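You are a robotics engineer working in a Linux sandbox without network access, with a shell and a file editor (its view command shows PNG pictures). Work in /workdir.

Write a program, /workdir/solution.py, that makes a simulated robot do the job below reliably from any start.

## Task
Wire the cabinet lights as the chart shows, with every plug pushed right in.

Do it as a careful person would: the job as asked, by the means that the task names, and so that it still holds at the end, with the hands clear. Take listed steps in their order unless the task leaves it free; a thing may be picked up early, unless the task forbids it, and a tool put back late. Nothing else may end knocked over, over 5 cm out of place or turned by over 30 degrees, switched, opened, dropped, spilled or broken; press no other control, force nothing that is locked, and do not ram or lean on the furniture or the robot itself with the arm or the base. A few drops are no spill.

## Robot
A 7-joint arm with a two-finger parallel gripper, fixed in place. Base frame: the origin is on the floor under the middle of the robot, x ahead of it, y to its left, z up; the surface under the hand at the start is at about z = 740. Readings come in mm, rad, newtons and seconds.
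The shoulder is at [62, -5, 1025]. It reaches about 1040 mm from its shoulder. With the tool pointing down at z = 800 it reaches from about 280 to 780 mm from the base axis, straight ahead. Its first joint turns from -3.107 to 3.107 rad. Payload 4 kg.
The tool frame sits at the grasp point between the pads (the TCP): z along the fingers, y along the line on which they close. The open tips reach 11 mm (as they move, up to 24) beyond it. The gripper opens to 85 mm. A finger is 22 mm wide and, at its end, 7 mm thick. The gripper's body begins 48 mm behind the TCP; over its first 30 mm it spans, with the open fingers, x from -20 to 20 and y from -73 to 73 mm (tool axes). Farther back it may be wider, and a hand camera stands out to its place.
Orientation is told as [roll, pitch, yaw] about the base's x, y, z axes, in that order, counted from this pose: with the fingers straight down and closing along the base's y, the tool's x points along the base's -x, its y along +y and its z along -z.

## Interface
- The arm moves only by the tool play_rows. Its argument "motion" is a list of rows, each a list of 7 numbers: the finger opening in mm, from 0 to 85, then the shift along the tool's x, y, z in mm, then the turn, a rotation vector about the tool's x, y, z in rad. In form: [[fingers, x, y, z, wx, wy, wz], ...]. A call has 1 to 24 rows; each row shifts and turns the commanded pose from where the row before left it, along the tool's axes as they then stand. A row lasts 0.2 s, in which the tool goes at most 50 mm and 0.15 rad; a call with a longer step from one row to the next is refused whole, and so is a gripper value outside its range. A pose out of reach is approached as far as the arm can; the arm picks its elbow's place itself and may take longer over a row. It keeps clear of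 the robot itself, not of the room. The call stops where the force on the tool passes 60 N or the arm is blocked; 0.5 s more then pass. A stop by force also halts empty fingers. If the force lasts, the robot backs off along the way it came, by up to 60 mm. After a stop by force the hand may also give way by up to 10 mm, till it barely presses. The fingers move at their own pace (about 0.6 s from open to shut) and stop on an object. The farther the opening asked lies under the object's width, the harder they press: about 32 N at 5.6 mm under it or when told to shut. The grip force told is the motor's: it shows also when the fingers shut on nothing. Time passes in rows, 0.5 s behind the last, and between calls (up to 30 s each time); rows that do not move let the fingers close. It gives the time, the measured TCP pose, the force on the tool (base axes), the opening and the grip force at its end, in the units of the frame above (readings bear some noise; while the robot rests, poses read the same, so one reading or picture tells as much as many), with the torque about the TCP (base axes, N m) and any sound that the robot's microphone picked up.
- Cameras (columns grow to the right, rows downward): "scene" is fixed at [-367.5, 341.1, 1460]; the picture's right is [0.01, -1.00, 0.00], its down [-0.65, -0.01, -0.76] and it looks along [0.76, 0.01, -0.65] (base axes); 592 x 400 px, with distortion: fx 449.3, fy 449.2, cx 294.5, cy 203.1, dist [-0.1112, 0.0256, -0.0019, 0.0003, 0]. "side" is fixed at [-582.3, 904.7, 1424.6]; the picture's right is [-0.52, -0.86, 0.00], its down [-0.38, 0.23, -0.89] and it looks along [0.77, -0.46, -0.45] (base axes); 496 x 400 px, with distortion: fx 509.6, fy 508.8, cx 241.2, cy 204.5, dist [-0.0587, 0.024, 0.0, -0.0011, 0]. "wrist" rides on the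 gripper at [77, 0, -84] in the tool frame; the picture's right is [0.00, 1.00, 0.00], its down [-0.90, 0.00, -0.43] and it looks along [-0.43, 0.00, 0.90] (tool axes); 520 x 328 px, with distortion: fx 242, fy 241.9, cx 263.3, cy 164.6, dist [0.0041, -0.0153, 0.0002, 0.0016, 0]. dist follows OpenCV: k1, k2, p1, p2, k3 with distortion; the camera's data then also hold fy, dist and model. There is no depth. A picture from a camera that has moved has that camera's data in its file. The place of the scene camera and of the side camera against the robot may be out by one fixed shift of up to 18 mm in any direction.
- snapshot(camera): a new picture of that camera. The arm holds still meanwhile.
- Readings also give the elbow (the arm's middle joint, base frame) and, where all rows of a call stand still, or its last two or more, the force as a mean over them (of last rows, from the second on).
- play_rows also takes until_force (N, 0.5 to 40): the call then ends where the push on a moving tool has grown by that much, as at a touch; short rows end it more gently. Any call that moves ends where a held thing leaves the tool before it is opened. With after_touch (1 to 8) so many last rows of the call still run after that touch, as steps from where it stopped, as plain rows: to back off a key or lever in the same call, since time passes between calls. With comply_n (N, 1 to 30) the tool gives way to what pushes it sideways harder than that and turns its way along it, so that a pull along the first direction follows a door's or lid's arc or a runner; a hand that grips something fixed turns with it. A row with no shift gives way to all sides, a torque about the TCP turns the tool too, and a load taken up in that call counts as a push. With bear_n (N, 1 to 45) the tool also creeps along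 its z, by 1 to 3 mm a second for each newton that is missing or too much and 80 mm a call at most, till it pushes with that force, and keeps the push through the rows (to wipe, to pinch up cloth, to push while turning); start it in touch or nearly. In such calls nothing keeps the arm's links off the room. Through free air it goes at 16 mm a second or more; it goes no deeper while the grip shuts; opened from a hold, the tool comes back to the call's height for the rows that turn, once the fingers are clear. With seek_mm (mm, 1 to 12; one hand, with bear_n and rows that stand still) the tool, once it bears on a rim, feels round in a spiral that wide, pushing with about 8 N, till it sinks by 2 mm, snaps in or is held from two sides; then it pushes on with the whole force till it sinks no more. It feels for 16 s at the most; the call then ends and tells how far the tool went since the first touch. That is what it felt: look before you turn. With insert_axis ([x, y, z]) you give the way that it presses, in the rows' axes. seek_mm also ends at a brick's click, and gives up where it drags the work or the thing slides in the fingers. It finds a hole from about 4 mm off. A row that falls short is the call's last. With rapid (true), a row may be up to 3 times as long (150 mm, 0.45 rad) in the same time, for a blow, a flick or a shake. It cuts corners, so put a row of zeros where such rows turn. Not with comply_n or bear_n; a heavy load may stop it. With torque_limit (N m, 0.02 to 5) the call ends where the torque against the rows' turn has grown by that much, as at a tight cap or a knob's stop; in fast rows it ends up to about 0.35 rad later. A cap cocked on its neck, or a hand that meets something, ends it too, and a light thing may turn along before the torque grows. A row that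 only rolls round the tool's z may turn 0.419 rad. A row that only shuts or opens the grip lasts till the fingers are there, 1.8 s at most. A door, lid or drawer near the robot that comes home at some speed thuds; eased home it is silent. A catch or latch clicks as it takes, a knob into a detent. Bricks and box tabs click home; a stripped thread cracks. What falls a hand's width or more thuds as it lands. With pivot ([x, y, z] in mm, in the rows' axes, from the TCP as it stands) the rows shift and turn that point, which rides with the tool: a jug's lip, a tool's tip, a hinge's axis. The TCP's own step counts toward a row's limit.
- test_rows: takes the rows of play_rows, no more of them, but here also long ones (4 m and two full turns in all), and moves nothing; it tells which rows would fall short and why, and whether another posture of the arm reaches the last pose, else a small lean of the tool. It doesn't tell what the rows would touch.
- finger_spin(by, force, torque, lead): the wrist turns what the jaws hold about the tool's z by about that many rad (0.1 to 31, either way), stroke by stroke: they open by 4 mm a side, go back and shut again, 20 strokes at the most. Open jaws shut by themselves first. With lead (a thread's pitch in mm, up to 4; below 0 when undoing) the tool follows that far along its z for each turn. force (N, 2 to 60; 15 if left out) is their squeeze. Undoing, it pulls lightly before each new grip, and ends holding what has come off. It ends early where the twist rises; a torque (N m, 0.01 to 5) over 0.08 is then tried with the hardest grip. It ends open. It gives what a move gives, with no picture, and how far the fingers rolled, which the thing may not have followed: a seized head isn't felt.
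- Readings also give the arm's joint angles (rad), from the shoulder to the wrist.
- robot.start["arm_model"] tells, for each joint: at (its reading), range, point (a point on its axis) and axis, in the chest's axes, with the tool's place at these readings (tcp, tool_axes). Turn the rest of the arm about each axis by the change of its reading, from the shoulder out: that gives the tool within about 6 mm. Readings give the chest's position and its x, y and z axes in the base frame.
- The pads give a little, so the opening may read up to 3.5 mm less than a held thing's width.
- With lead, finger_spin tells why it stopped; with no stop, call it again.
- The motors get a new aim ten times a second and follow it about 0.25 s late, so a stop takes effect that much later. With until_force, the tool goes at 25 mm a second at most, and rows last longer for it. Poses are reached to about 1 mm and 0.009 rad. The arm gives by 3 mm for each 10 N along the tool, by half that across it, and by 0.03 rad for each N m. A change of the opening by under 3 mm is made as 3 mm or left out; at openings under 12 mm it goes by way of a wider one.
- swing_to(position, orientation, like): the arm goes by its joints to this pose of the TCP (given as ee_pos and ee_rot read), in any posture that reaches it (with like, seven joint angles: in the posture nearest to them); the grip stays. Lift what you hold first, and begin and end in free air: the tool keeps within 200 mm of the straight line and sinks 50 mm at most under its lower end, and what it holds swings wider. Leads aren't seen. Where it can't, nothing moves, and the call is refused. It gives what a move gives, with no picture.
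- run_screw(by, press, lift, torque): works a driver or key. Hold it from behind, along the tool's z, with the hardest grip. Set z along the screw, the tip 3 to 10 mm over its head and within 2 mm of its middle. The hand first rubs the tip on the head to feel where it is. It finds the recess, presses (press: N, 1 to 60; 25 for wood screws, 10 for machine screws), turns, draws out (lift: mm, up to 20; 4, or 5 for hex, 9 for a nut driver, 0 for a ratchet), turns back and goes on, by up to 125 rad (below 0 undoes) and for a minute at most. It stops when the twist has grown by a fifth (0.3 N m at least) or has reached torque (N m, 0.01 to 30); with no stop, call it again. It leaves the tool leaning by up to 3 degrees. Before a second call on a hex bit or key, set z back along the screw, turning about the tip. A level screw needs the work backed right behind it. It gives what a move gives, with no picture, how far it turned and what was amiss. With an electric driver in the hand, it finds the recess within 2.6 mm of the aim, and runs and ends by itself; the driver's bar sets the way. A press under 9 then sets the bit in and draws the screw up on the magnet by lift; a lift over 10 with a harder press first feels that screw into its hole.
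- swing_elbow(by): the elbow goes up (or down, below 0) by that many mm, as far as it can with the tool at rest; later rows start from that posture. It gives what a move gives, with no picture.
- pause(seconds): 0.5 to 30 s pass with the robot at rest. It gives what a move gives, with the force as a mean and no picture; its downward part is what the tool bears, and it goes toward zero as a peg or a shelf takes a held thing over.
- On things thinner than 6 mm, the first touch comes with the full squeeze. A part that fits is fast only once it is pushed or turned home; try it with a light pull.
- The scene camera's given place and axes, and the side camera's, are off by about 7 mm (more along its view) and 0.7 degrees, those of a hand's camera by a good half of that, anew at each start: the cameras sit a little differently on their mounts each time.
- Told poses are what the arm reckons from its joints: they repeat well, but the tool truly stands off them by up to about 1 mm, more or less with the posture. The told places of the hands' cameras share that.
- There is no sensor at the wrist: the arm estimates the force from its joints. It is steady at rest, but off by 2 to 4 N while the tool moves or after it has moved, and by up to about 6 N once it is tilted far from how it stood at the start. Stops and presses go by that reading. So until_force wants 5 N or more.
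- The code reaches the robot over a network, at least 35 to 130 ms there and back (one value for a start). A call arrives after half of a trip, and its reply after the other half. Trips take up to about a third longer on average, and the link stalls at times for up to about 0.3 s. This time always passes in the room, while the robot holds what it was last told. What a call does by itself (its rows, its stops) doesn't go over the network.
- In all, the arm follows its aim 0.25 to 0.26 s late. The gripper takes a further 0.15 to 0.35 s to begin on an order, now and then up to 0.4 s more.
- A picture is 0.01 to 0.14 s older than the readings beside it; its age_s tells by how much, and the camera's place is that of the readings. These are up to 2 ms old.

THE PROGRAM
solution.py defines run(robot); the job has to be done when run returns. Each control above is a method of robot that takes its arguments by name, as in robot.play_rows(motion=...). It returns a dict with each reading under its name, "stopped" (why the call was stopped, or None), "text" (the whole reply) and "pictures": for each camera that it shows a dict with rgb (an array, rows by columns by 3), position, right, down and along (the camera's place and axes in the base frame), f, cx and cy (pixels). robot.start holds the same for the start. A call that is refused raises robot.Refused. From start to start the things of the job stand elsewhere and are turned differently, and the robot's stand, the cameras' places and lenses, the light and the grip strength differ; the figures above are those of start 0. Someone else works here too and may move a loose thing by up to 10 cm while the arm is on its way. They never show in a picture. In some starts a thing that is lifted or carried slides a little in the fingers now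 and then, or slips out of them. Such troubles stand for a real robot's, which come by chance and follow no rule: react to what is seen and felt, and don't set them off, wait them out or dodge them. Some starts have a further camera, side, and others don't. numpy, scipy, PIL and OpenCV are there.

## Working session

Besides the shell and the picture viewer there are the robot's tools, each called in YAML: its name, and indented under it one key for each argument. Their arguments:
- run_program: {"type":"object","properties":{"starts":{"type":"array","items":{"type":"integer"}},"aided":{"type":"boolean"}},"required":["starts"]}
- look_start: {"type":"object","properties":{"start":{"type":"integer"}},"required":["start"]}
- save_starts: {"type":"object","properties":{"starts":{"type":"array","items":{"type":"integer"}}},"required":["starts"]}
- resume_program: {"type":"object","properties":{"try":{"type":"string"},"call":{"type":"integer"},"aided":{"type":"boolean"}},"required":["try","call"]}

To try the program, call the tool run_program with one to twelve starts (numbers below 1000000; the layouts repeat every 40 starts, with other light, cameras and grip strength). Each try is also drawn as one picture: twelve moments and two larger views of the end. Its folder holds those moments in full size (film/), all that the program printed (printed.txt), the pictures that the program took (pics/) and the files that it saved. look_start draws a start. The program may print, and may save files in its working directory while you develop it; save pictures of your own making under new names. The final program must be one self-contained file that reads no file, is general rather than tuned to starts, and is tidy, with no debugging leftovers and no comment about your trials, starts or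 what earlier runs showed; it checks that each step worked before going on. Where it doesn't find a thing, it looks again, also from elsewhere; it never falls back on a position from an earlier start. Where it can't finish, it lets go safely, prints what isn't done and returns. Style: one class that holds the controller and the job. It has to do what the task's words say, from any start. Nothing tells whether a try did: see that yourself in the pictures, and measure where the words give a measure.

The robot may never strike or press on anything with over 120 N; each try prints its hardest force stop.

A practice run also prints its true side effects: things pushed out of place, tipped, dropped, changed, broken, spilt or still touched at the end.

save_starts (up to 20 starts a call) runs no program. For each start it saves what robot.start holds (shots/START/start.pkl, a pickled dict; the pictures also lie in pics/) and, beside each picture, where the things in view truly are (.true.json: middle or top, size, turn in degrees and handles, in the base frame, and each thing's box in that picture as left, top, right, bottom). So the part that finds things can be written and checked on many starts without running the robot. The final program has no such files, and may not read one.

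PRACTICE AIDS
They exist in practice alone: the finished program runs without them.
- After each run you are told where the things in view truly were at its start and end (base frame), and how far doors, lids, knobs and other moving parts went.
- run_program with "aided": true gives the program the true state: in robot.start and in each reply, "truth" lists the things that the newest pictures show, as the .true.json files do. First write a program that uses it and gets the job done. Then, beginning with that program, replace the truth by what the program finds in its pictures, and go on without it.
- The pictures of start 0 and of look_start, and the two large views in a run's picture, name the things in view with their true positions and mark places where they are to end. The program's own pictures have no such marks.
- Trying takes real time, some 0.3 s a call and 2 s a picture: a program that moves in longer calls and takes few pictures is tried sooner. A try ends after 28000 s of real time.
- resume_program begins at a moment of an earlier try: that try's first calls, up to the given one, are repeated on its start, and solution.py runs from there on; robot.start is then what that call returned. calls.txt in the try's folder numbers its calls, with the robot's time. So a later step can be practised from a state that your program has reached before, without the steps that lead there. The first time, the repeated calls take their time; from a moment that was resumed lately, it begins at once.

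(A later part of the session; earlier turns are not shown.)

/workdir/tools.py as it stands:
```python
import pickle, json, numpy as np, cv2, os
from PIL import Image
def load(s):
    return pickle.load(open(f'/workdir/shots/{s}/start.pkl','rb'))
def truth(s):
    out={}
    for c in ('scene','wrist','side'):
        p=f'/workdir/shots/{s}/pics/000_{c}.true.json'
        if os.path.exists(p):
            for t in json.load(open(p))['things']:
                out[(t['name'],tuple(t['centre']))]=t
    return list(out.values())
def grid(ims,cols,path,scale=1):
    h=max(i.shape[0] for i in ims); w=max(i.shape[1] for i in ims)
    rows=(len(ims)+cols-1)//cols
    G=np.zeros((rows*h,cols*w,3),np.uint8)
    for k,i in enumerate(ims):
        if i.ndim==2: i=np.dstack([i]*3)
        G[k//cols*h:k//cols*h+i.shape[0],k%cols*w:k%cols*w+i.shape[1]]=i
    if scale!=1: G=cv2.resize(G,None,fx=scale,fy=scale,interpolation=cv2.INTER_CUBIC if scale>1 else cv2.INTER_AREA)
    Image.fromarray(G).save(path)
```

View /workdir/tmp/a.png

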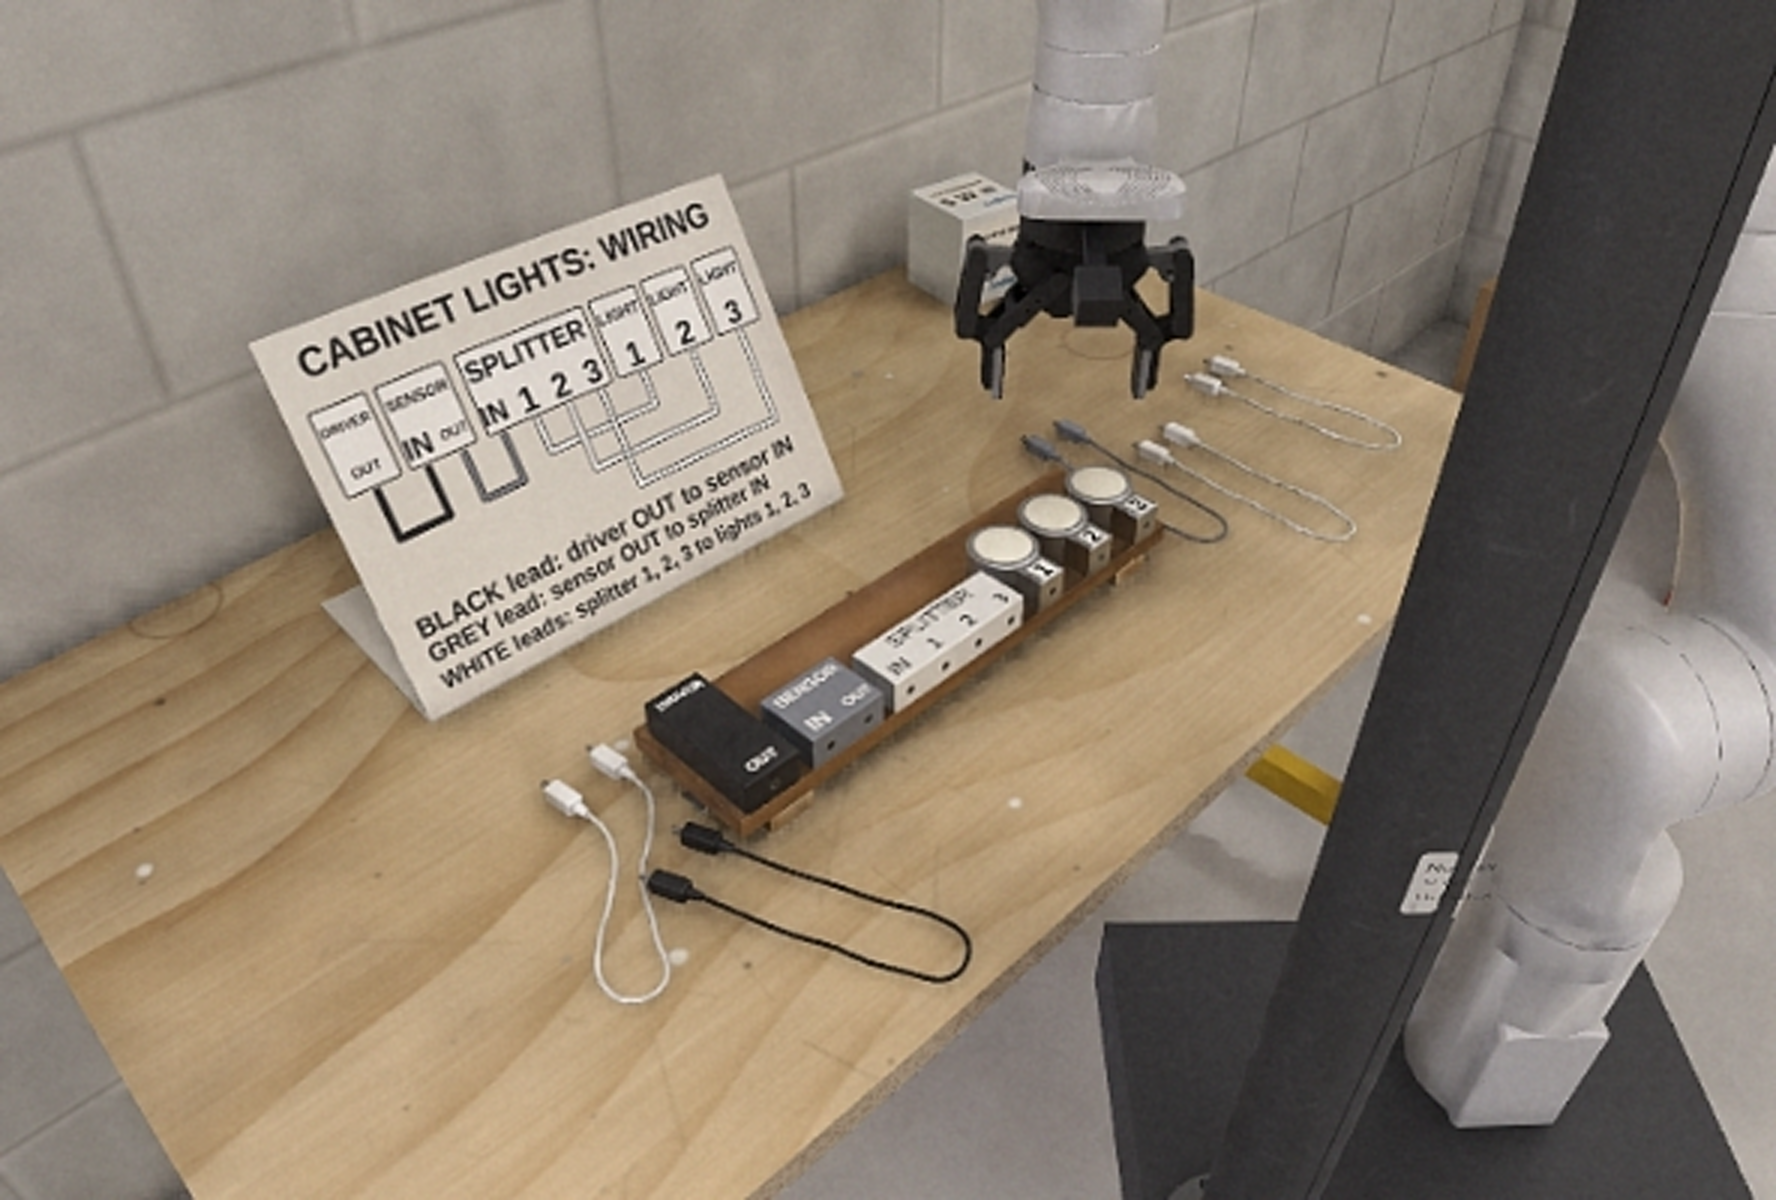

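View /workdir/tmp/sc0.png

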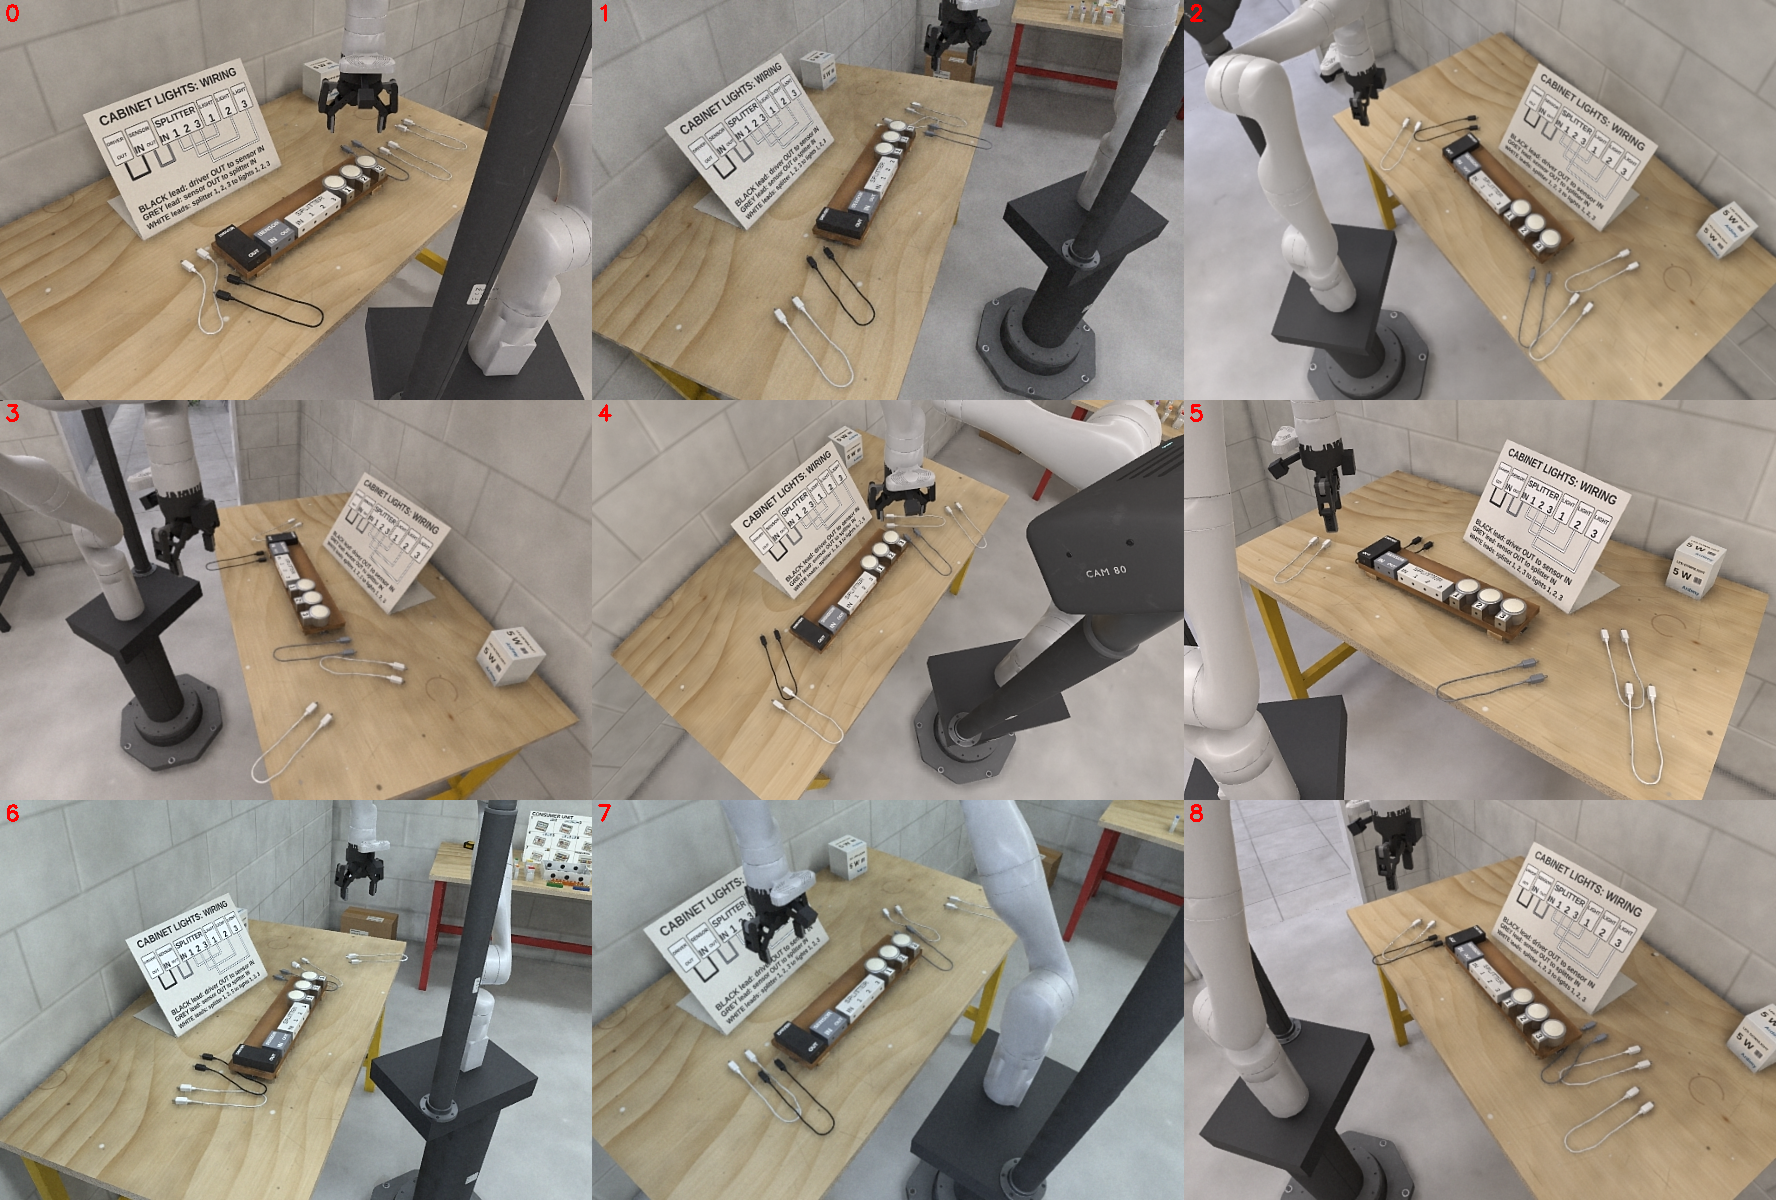

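View /workdir/tmp/sc9.png

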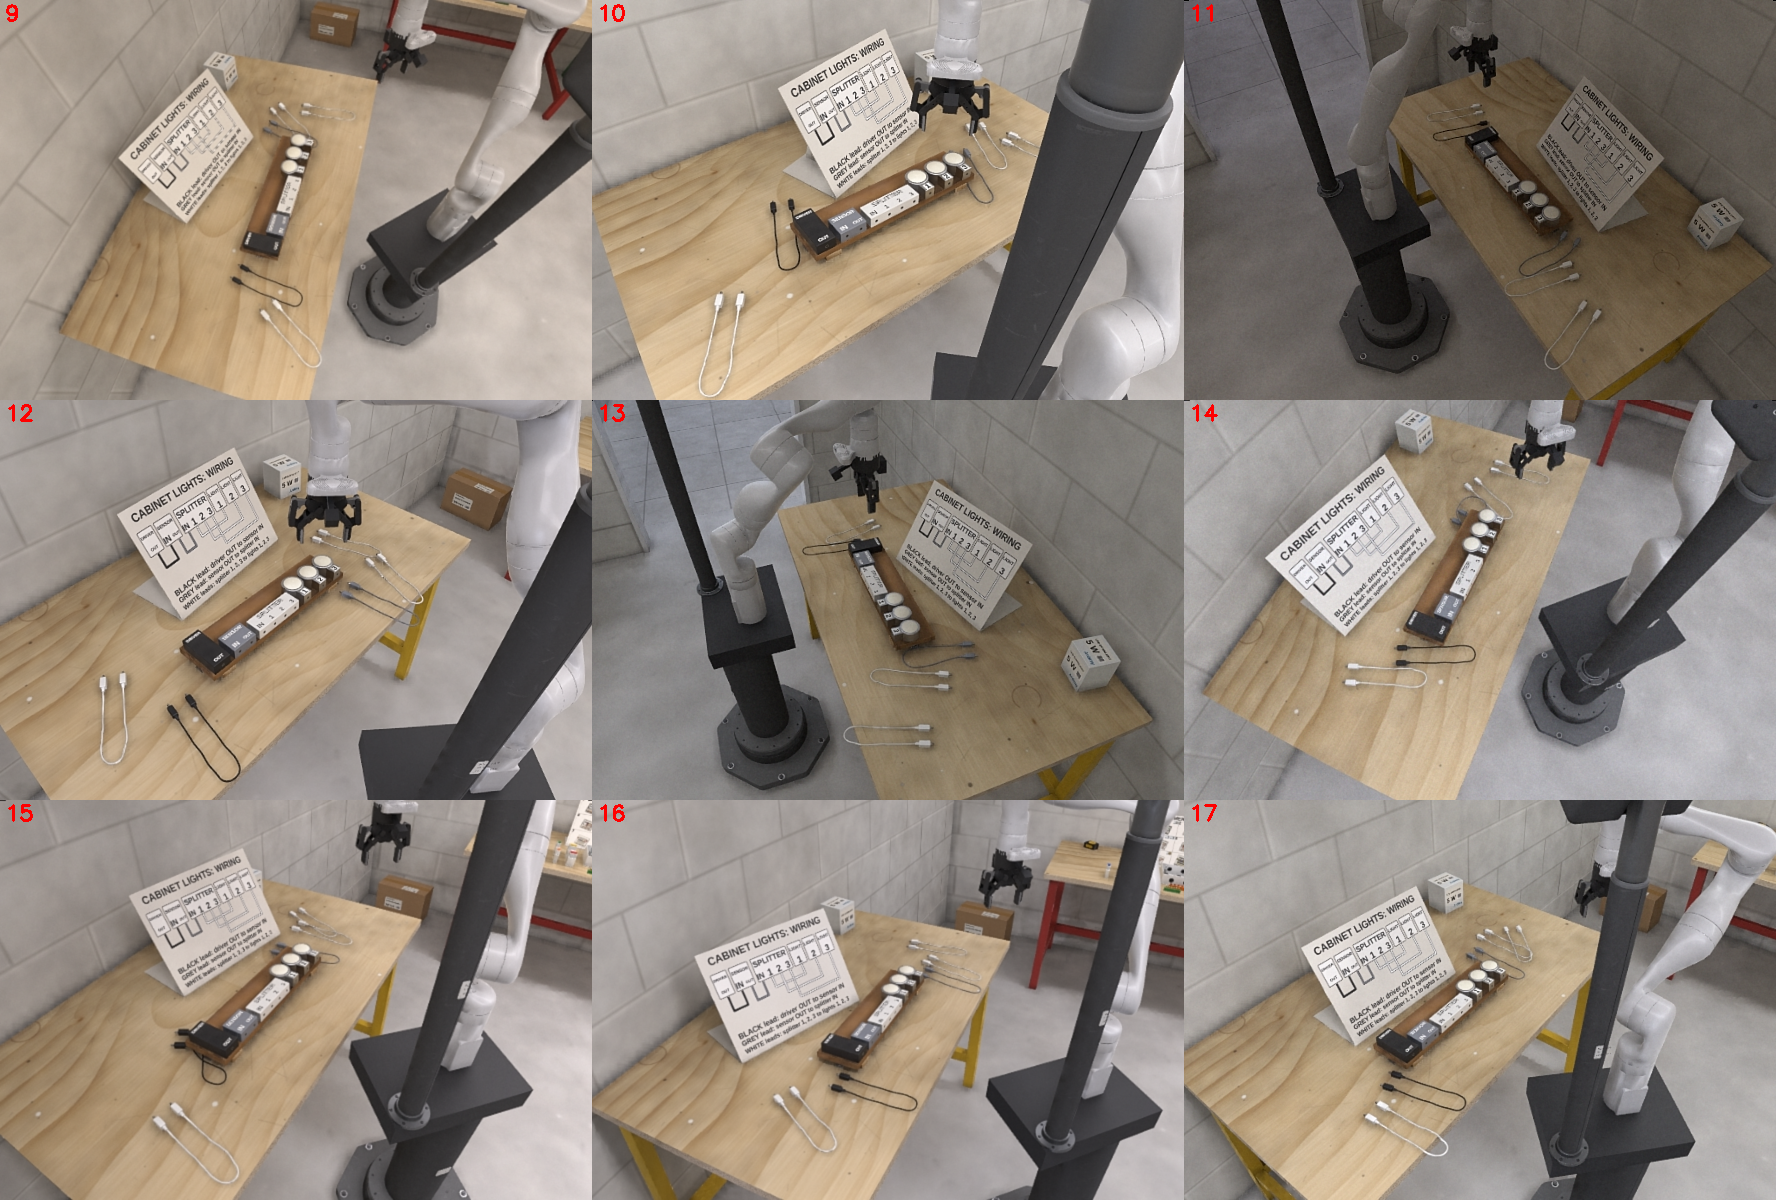

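View /workdir/tmp/sc18.png

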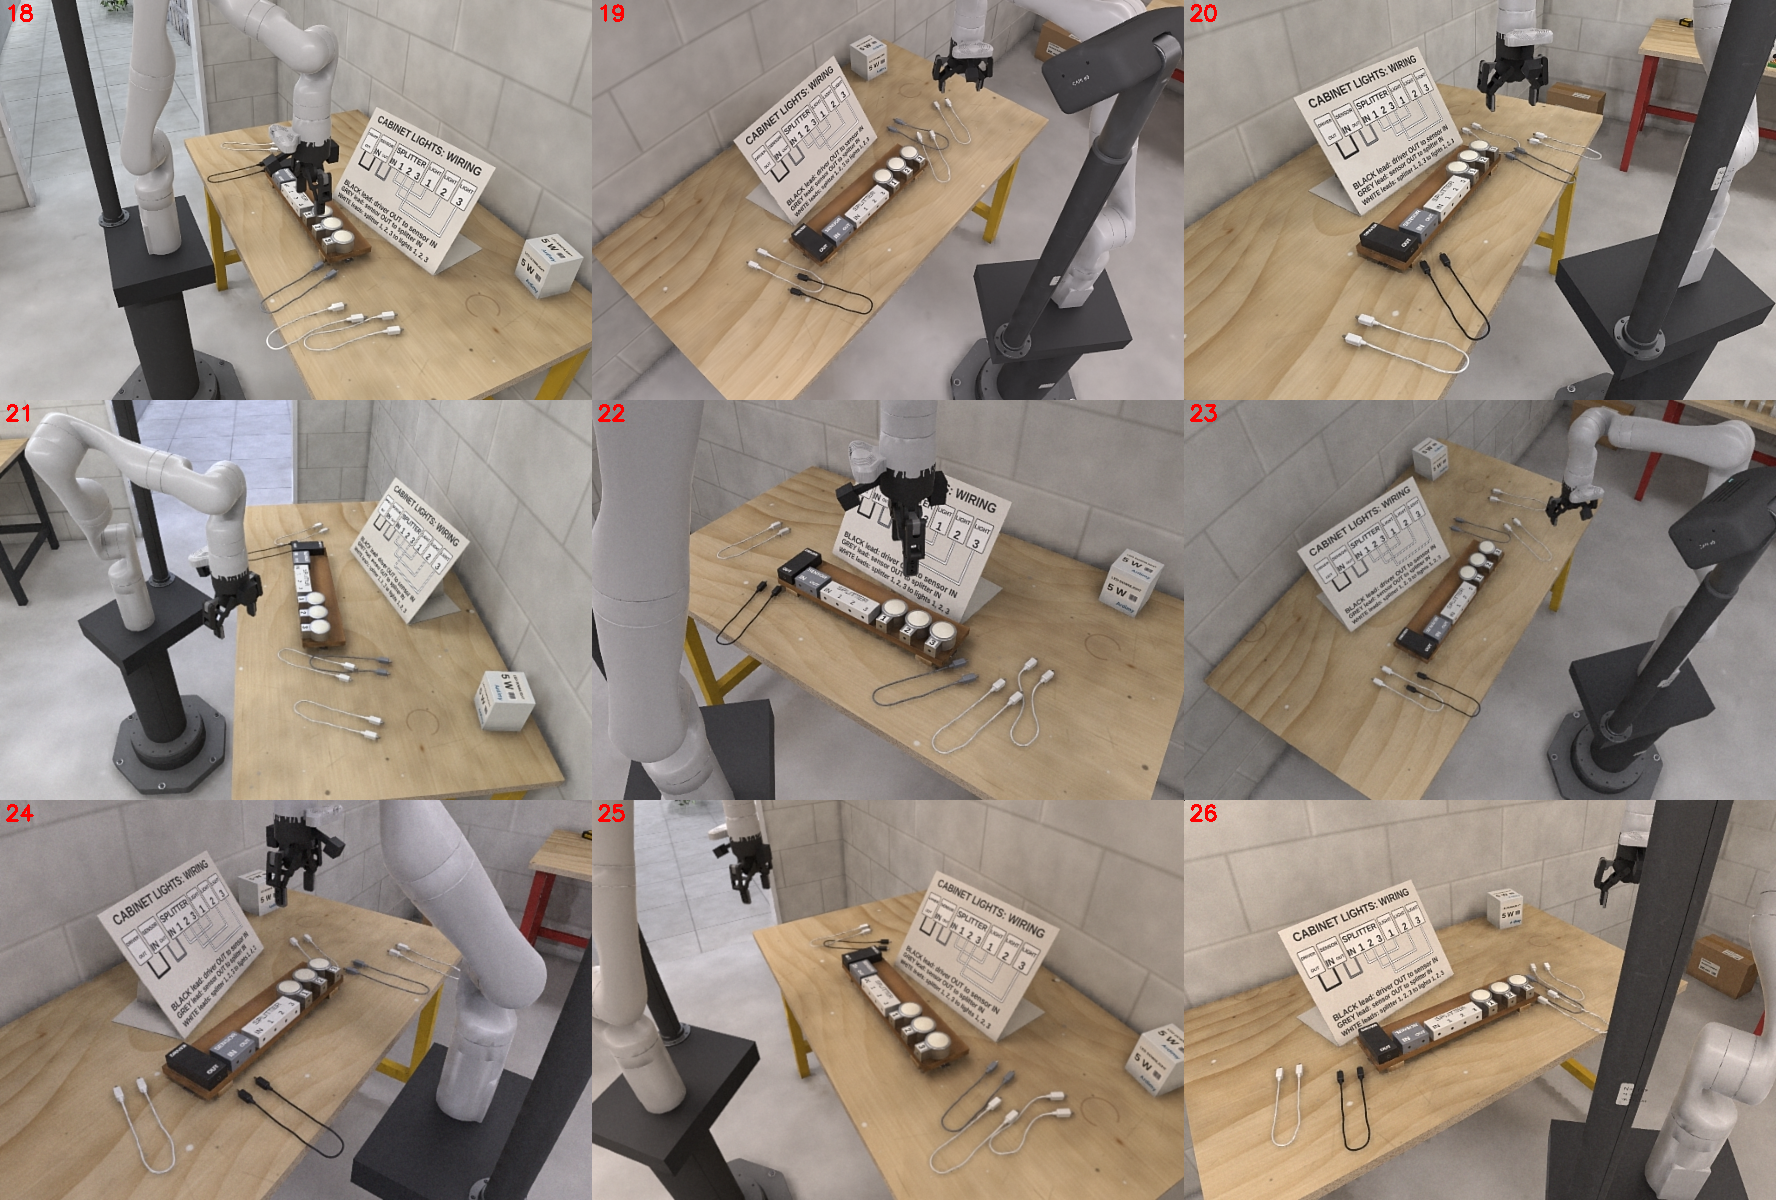

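View /workdir/tmp/sc27.png

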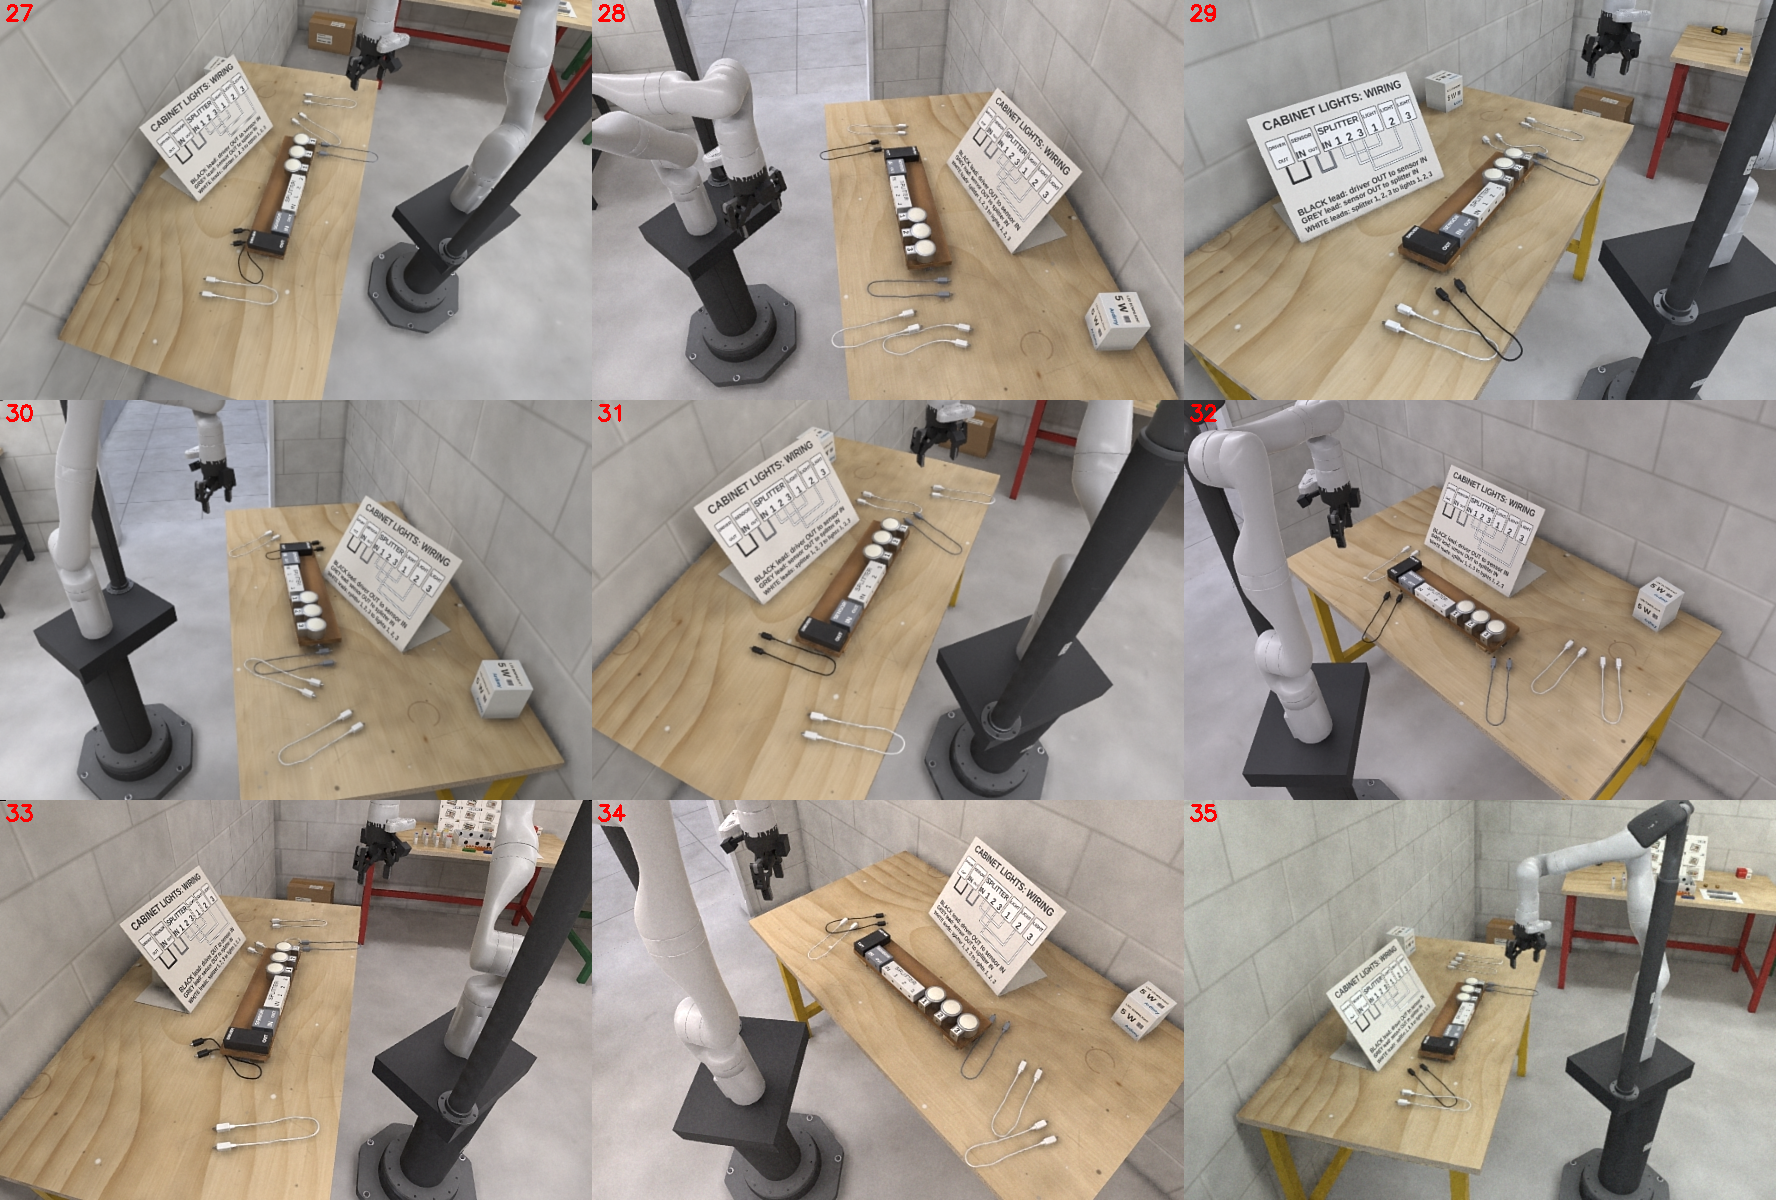

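```bash
cd /workdir; python3 -c "
from tools import *
for s in range(40):
    T=truth(s)
    ch=[t for t in T if 'chart' in t['name']][0]
    print(s,'chart',ch['centre'],ch['yaw'], 'n',len(T), [t['name'] for t in T if 'light' not in t['name'] and 'chart' not in t['name']], ' '.join('%s%d/%d'%(t['name'][0],np.hypot(*t['centre'][:2]),t['yaw']-ch['yaw']) for t in T if 'plug' in t['name']))
"; python3 -c "import matplotlib" ; python3 -c "import numba"; python3 -c "import torch"; python3 -c "import cv2,scipy,numpy;print(cv2.__version__,scipy.__version__,numpy.__version__)"; which gcc g++ cc
```

```text
0 chart [557.0, 614.0, 873.0] -46.0 n 16 [] b532/24 b533/24 g739/-2 g758/-2 w639/8 w632/8 w707/3 w735/3 w827/9 w863/9
4.12.0 1.16.1 2.3.5Traceback (most recent call last):
  File "<string>", line 5, in <module>
    ch=[t for t in T if 'chart' in t['name']][0]
       ~~~~~~~~~~~~~~~~~~~~~~~~~~~~~~~~~~~~~~^^^
IndexError: list index out of range
Traceback (most recent call last):
  File "<string>", line 1, in <module>
    import matplotlib
ModuleNotFoundError: No module named 'matplotlib'
Traceback (most recent call last):
  File "<string>", line 1, in <module>
    import numba
ModuleNotFoundError: No module named 'numba'
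Traceback (most recent call last):
  File "<string>", line 1, in <module>
    import torch
ModuleNotFoundError: No module named 'torch'
which: no gcc in (/usr/local/sbin:/usr/local/bin:/usr/sbin:/usr/bin:/sbin:/bin)
which: no g++ in (/usr/local/sbin:/usr/local/bin:/usr/sbin:/usr/bin:/sbin:/bin)
which: no cc in (/usr/local/sbin:/usr/local/bin:/usr/sbin:/usr/bin:/sbin:/bin)
```

```bash
cd /workdir; python3 -c "
from tools import *
for s in range(40):
    T=truth(s)
    ch=[t for t in T if 'chart' in t['name']]
    print(s,[(c['centre'],c['yaw']) for c in ch], 'n',len(T), [t['name'] for t in T if 'light' not in t['name'] and 'chart' not in t['name']], ' '.join('%s%d/%d'%(t['name'][0],np.hypot(*t['centre'][:2]),t['yaw']) for t in T if 'plug' in t['name']))
"; cat shots/1/pics/000_scene.true.json | head -c 1500
```

```text
0 [([557.0, 614.0, 873.0], -46.0)] n 16 [] b532/-22 b533/-22 g739/-48 g758/-48 w639/-38 w632/-38 w707/-43 w735/-43 w827/-37 w863/-37
1 [] n 15 [] b767/-79 b727/-79 g575/-49 g589/-49 w848/-74 w808/-74 w725/-60 w726/-60 w711/-56 w723/-56
2 [] n 15 [] b746/-75 b713/-75 g578/-6 g619/-7 w633/-14 w633/-14 w683/-32 w717/-35 w845/-58 w859/-58
3 [] n 15 [] b514/-45 b503/-45 g716/-54 g732/-54 w755/-23 w752/-23 w865/-82 w863/-82 w700/-14 w744/-14
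4 [([639.0, 507.0, 873.0], -46.0)] n 16 [] b752/-76 b719/-76 g624/-64 g632/-64 w664/-43 w640/-43 w701/-9 w740/-9 w696/-73 w709/-73
5 [] n 15 [] b830/-47 b814/-47 g589/-82 g577/-82 w802/-27 w785/-27 w783/-10 w820/-10 w727/-20 w766/-20
6 [] n 15 [] b708/-41 b698/-41 g704/-54 g715/-54 w741/-29 w734/-29 w729/-74 w731/-74 w637/-18 w678/-18
7 [([776.0, 49.0, 873.0], -86.0)] n 16 [] b579/-99 b553/-99 g610/-108 g620/-108 w654/-98 w627/-98 w728/-123 w728/-123 w703/-77 w742/-77
8 [] n 15 [] b641/-48 b626/-49 g780/-49 g791/-49 w684/-27 w696/-18 w857/-61 w864/-61 w816/-46 w840/-46
9 [] n 15 [] b696/-58 b669/-58 g770/-63 g774/-63 w637/-78 w596/-78 w823/-83 w818/-83 w726/-39 w756/-39
10 [([772.0, 488.0, 873.0], -27.0)] n 16 [] b802/-67 b781/-67 g792/-67 g798/-67 w690/-78 w652/-78 w923/-68 w933/-68 w853/-29 w889/-29
11 [] n 15 [] b586/-104 b563/-104 g621/-64 g661/-64 w653/-106 w624/-106 w639/-101 w666/-101 w713/-69 w756/-69
12 [([717.0, 568.0, 873.0], -37.0)] n 16 [] b647/-54 b623/-54 g592/-38 g618/-38 w831/-78 w795/-78 w702/-63 w717/-63 w849/-32 w879/-32
13 [([727.0, -84.0, 873.0], -75.0)] n 16 [] b533/-101 b507/-101 g718/-106 g728/-106 w654/-79 w642/-79 w667/-116 w679/-116 w684/-112 w708/-112
14 [] n 15 [] b658/-19 b655/-20 g648/-51 g656/-51 w796/-22 w788/-23 w728/-72 w729/-72 w739/-41 w768/-41
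15 [] n 15 [] b672/-14 b678/-14 g657/-37 g676/-37 w676/-55 w642/-55 w734/-44 w755/-45 w828/-65 w838/-65
16 [] n 15 [] b642/-42 b629/-42 g696/-52 g715/-52 w777/-72 w742/-72 w759/-55 w780/-55 w881/-35 w913/-35
17 [] n 15 [] b597/-29 b590/-29 g758/-47 g775/-47 w618/-39 w596/-39 w845/-48 w864/-45 w854/-86 w849/-82
18 [([706.0, -158.0, 873.0], -79.0)] n 16 [] b540/-89 b518/-89 g470/-68 g504/-71 w680/-119 w640/-119 w543/-95 w595/-102 w657/-105 w679/-105
19 [] n 15 [] b705/-24 b696/-24 g794/-35 g814/-35 w837/-30 w827/-30 w717/-80 w706/-80 w828/-75 w828/-75
20 [([645.0, 480.0, 873.0], -52.0)] n 16 [] b533/-80 b497/-80 g594/-61 g606/-61 w645/-37 w626/-37 w793/-63 w802/-63 w633/-48 w660/-48
21 [] n 15 [] b637/-30 b626/-30 g788/-63 g790/-63 w786/-19 w780/-19 w703/-72 w701/-72 w818/-70 w825/-70
22 [] n 15 [] b581/-32 b570/-32 g607/-79 g600/-79 w858/-58 w827/-58 w644/-59 w657/-59 w739/-60 w750/-60
23 [] n 15 [] b716/-39 b691/-39 g871/-35 g891/-35 w813/-41 w795/-41 w758/-67 w762/-67 w903/-32 w933/-32
24 [([743.0, -17.0, 873.0], -75.0)] n 16 [] b440/-97 b416/-97 g518/-88 g544/-88 w674/-113 w639/-113 w727/-118 w727/-118 w573/-96 w602/-96
25 [] n 15 [] b817/-74 b782/-79 g786/-26 g816/-26 w854/-47 w833/-44 w770/-32 w801/-32 w908/-72 w910/-72
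26 [] n 15 [] b706/-64 b674/-64 g709/-36 g731/-36 w839/-65 w804/-65 w616/-36 w639/-36 w788/-74 w786/-74
27 [] n 15 [] b783/-20 b781/-21 g559/-42 g573/-42 w890/-38 w872/-38 w732/-74 w726/-74 w763/-38 w789/-38
28 [] n 15 [] b665/-39 b653/-39 g791/-53 g807/-53 w800/-57 w773/-57 w742/-37 w774/-37 w882/-68 w892/-68
29 [] n 15 [] b618/-64 b580/-73 g578/-53 g589/-53 w716/-38 w692/-42 w767/-82 w754/-82 w771/-47 w794/-47
30 [] n 15 [] b838/-33 b831/-33 g729/-43 g746/-43 w737/-10 w739/-10 w729/-74 w723/-81 w832/-21 w869/-21
31 [] n 15 [] b709/-42 b699/-42 g621/-70 g631/-70 w570/-33 w551/-33 w790/-46 w813/-46 w705/-33 w744/-33
32 [] n 15 [] b526/-17 b530/-17 g557/-8 g596/-8 w779/-40 w762/-40 w786/-41 w808/-41 w848/-11 w888/-11
33 [] n 15 [] b702/-6 b724/-6 g660/-31 g694/-31 w656/-25 w650/-25 w793/-71 w796/-71 w856/-30 w892/-30
34 [] n 15 [] b758/-75 b725/-75 g730/-29 g758/-29 w676/-29 w668/-29 w757/-28 w793/-28 w774/-63 w794/-68
35 [] n 15 [] b779/-81 b740/-78 g694/-44 g715/-44 w810/-39 w794/-42 w941/-46 w962/-46 w980/-44 w1006/-44
36 [] n 15 [] b798/-19 b800/-19 g630/-68 g630/-68 w721/-50 w690/-50 w745/-50 w760/-50 w857/-33 w884/-33
37 [] n 15 [] b692/-43 b679/-43 g770/-47 g786/-47 w768/-20 w766/-20 w822/-72 w825/-72 w793/-25 w833/-25
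38 [] n 15 [] b790/-75 b754/-75 g691/-51 g704/-51 w666/-55 w631/-55 w616/-60 w630/-60 w781/-29 w816/-29
39 [] n 15 [] b637/-18 b647/-18 g807/-10 g846/-10 w728/-30 w723/-30 w815/-38 w845/-38 w915/-24 w952/-24
{"time_s": 0.0, "things": [{"name": "black light lead", "centre": [90.0, 699.0, 743.0], "corners": [[9.0, 700.0, 742.0], [19.0, 667.0, 742.0], [185.0, 694.0, 747.0], [177.0, 738.0, 747.0]], "top_z": 747.0, "box": [224, 259, 283, 326]}, {"name": "black light plug", "centre": [198.0, 742.0, 747.0], "size": [14.0, 14.0, 48.0], "yaw": -79.0, "tilt": 90, "foot_top_z": [740.0, 754.0], "box": [214, 255, 226, 270]}, {"name": "black light plug", "centre": [206.0, 698.0, 747.0], "size": [14.0, 14.0, 48.0], "yaw": -79.0, "tilt": 90, "foot_top_z": [740.0, 754.0], "box": [231, 246, 243, 261]}, {"name": "grey light lead", "centre": [449.0, 154.0, 742.0], "corners": [[380.0, 114.0, 740.0], [399.0, 92.0, 740.0], [533.0, 198.0, 747.0], [504.0, 231.0, 747.0]], "top_z": 747.0, "box": [345, 128, 400, 150]}, {"name": "grey light plug", "centre": [521.0, 245.0, 747.0], "size": [14.0, 14.0, 48.0], "yaw": -49.0, "tilt": 90, "foot_top_z": [740.0, 754.0], "box": [330, 131, 345, 137]}, {"name": "grey light plug", "centre": [550.0, 212.0, 747.0], "size": [14.0, 14.0, 48.0], "yaw": -49.0, "tilt": 90, "foot_top_z": [740.0, 754.0], "box": [335, 123, 349, 130]}, {"name": "white light lead", "centre": [-8.0, 790.0, 743.0], "corners": [[-88.0, 783.0, 742.0], [-79.0, 756.0, 742.0], [87.0, 795.0, 747.0], [75.0, 837.0, 747.0]], "top_z": 747.0, "box": [194, 311, 262, 388]}, {"name": "white light plug", "centre": [96.0, 843.0, 747.0], "size": [14.0, 14.0, 48.0], "yaw": -74.0, "tilt": 90, "foot_top_z": [740.0, 754.
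```

```bash
cd /workdir; cat >> tools.py <<'E'
def project(c,P):
    P=np.asarray(P,float)-c['position']
    x=P@c['right'];y=P@c['down'];z=P@c['along']
    z=np.where(z>1,z,np.nan)
    x=x/z;y=y/z
    k1,k2,p1,p2,k3=c['dist'];r2=x*x+y*y
    r2=np.where(r2<2.2,r2,np.nan)
    g=1+k1*r2+k2*r2*r2+k3*r2**3
    xd=x*g+2*p1*x*y+p2*(r2+2*x*x);yd=y*g+p1*(r2+2*y*y)+2*p2*x*y
    return np.stack([c['f']*xd+c['cx'],c['fy']*yd+c['cy']],-1)
def rays(c,uv):
    uv=np.asarray(uv,float).reshape(-1,1,2)
    K=np.array([[c['f'],0,c['cx']],[0,c['fy'],c['cy']],[0,0,1]])
    n=cv2.undistortPoints(uv,K,np.array(c['dist'],float)).reshape(-1,2)
    return n[:,:1]*c['right']+n[:,1:]*c['down']+c['along']
def onplane(c,uv,z):
    r=rays(c,uv); return c['position']+r*((z-c['position'][2])/r[:,2:])
def ortho(c,o,ex,ey,w,h):
    i,j=np.meshgrid(np.arange(w),np.arange(h))
    P=np.asarray(o,float)+i[...,None]*np.asarray(ex,float)+j[...,None]*np.asarray(ey,float)
    uv=np.nan_to_num(project(c,P),nan=-10).astype(np.float32)
    return cv2.remap(c['rgb'],uv[...,0],uv[...,1],cv2.INTER_CUBIC)
E
python3 -c "
from tools import *
for b in (0,20):
  ims=[]
  for s in range(b,b+20):
    c=load(s)['pictures']['scene']
    S=3
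    im=ortho(c,[1100,1000,760],[0,-S,0],[-S,0,0],530,400).copy()
    f=lambda p:(int((1000-p[1])/S),int((1100-p[0])/S))
    cv2.circle(im,f((0,0)),780//S,(0,0,255),1);cv2.circle(im,f((0,0)),280//S,(0,0,255),1)
    for t in truth(s):
        if 'plug' in t['name']:
            a=np.radians(t['yaw']+90);d=np.array([np.cos(a),np.sin(a),0])*24
            cv2.line(im,f(np.array(t['centre'])-d),f(np.array(t['centre'])+d),{'w':(0,255,0),'g':(0,0,255),'b':(255,0,0)}[t['name'][0]],1)
    cv2.putText(im,str(s),(5,20),0,.7,(255,0,0),2); ims.append(im)
  grid(ims,4,f'tmp/top{b}.png',0.9)
"
```

```text
(no output)
```

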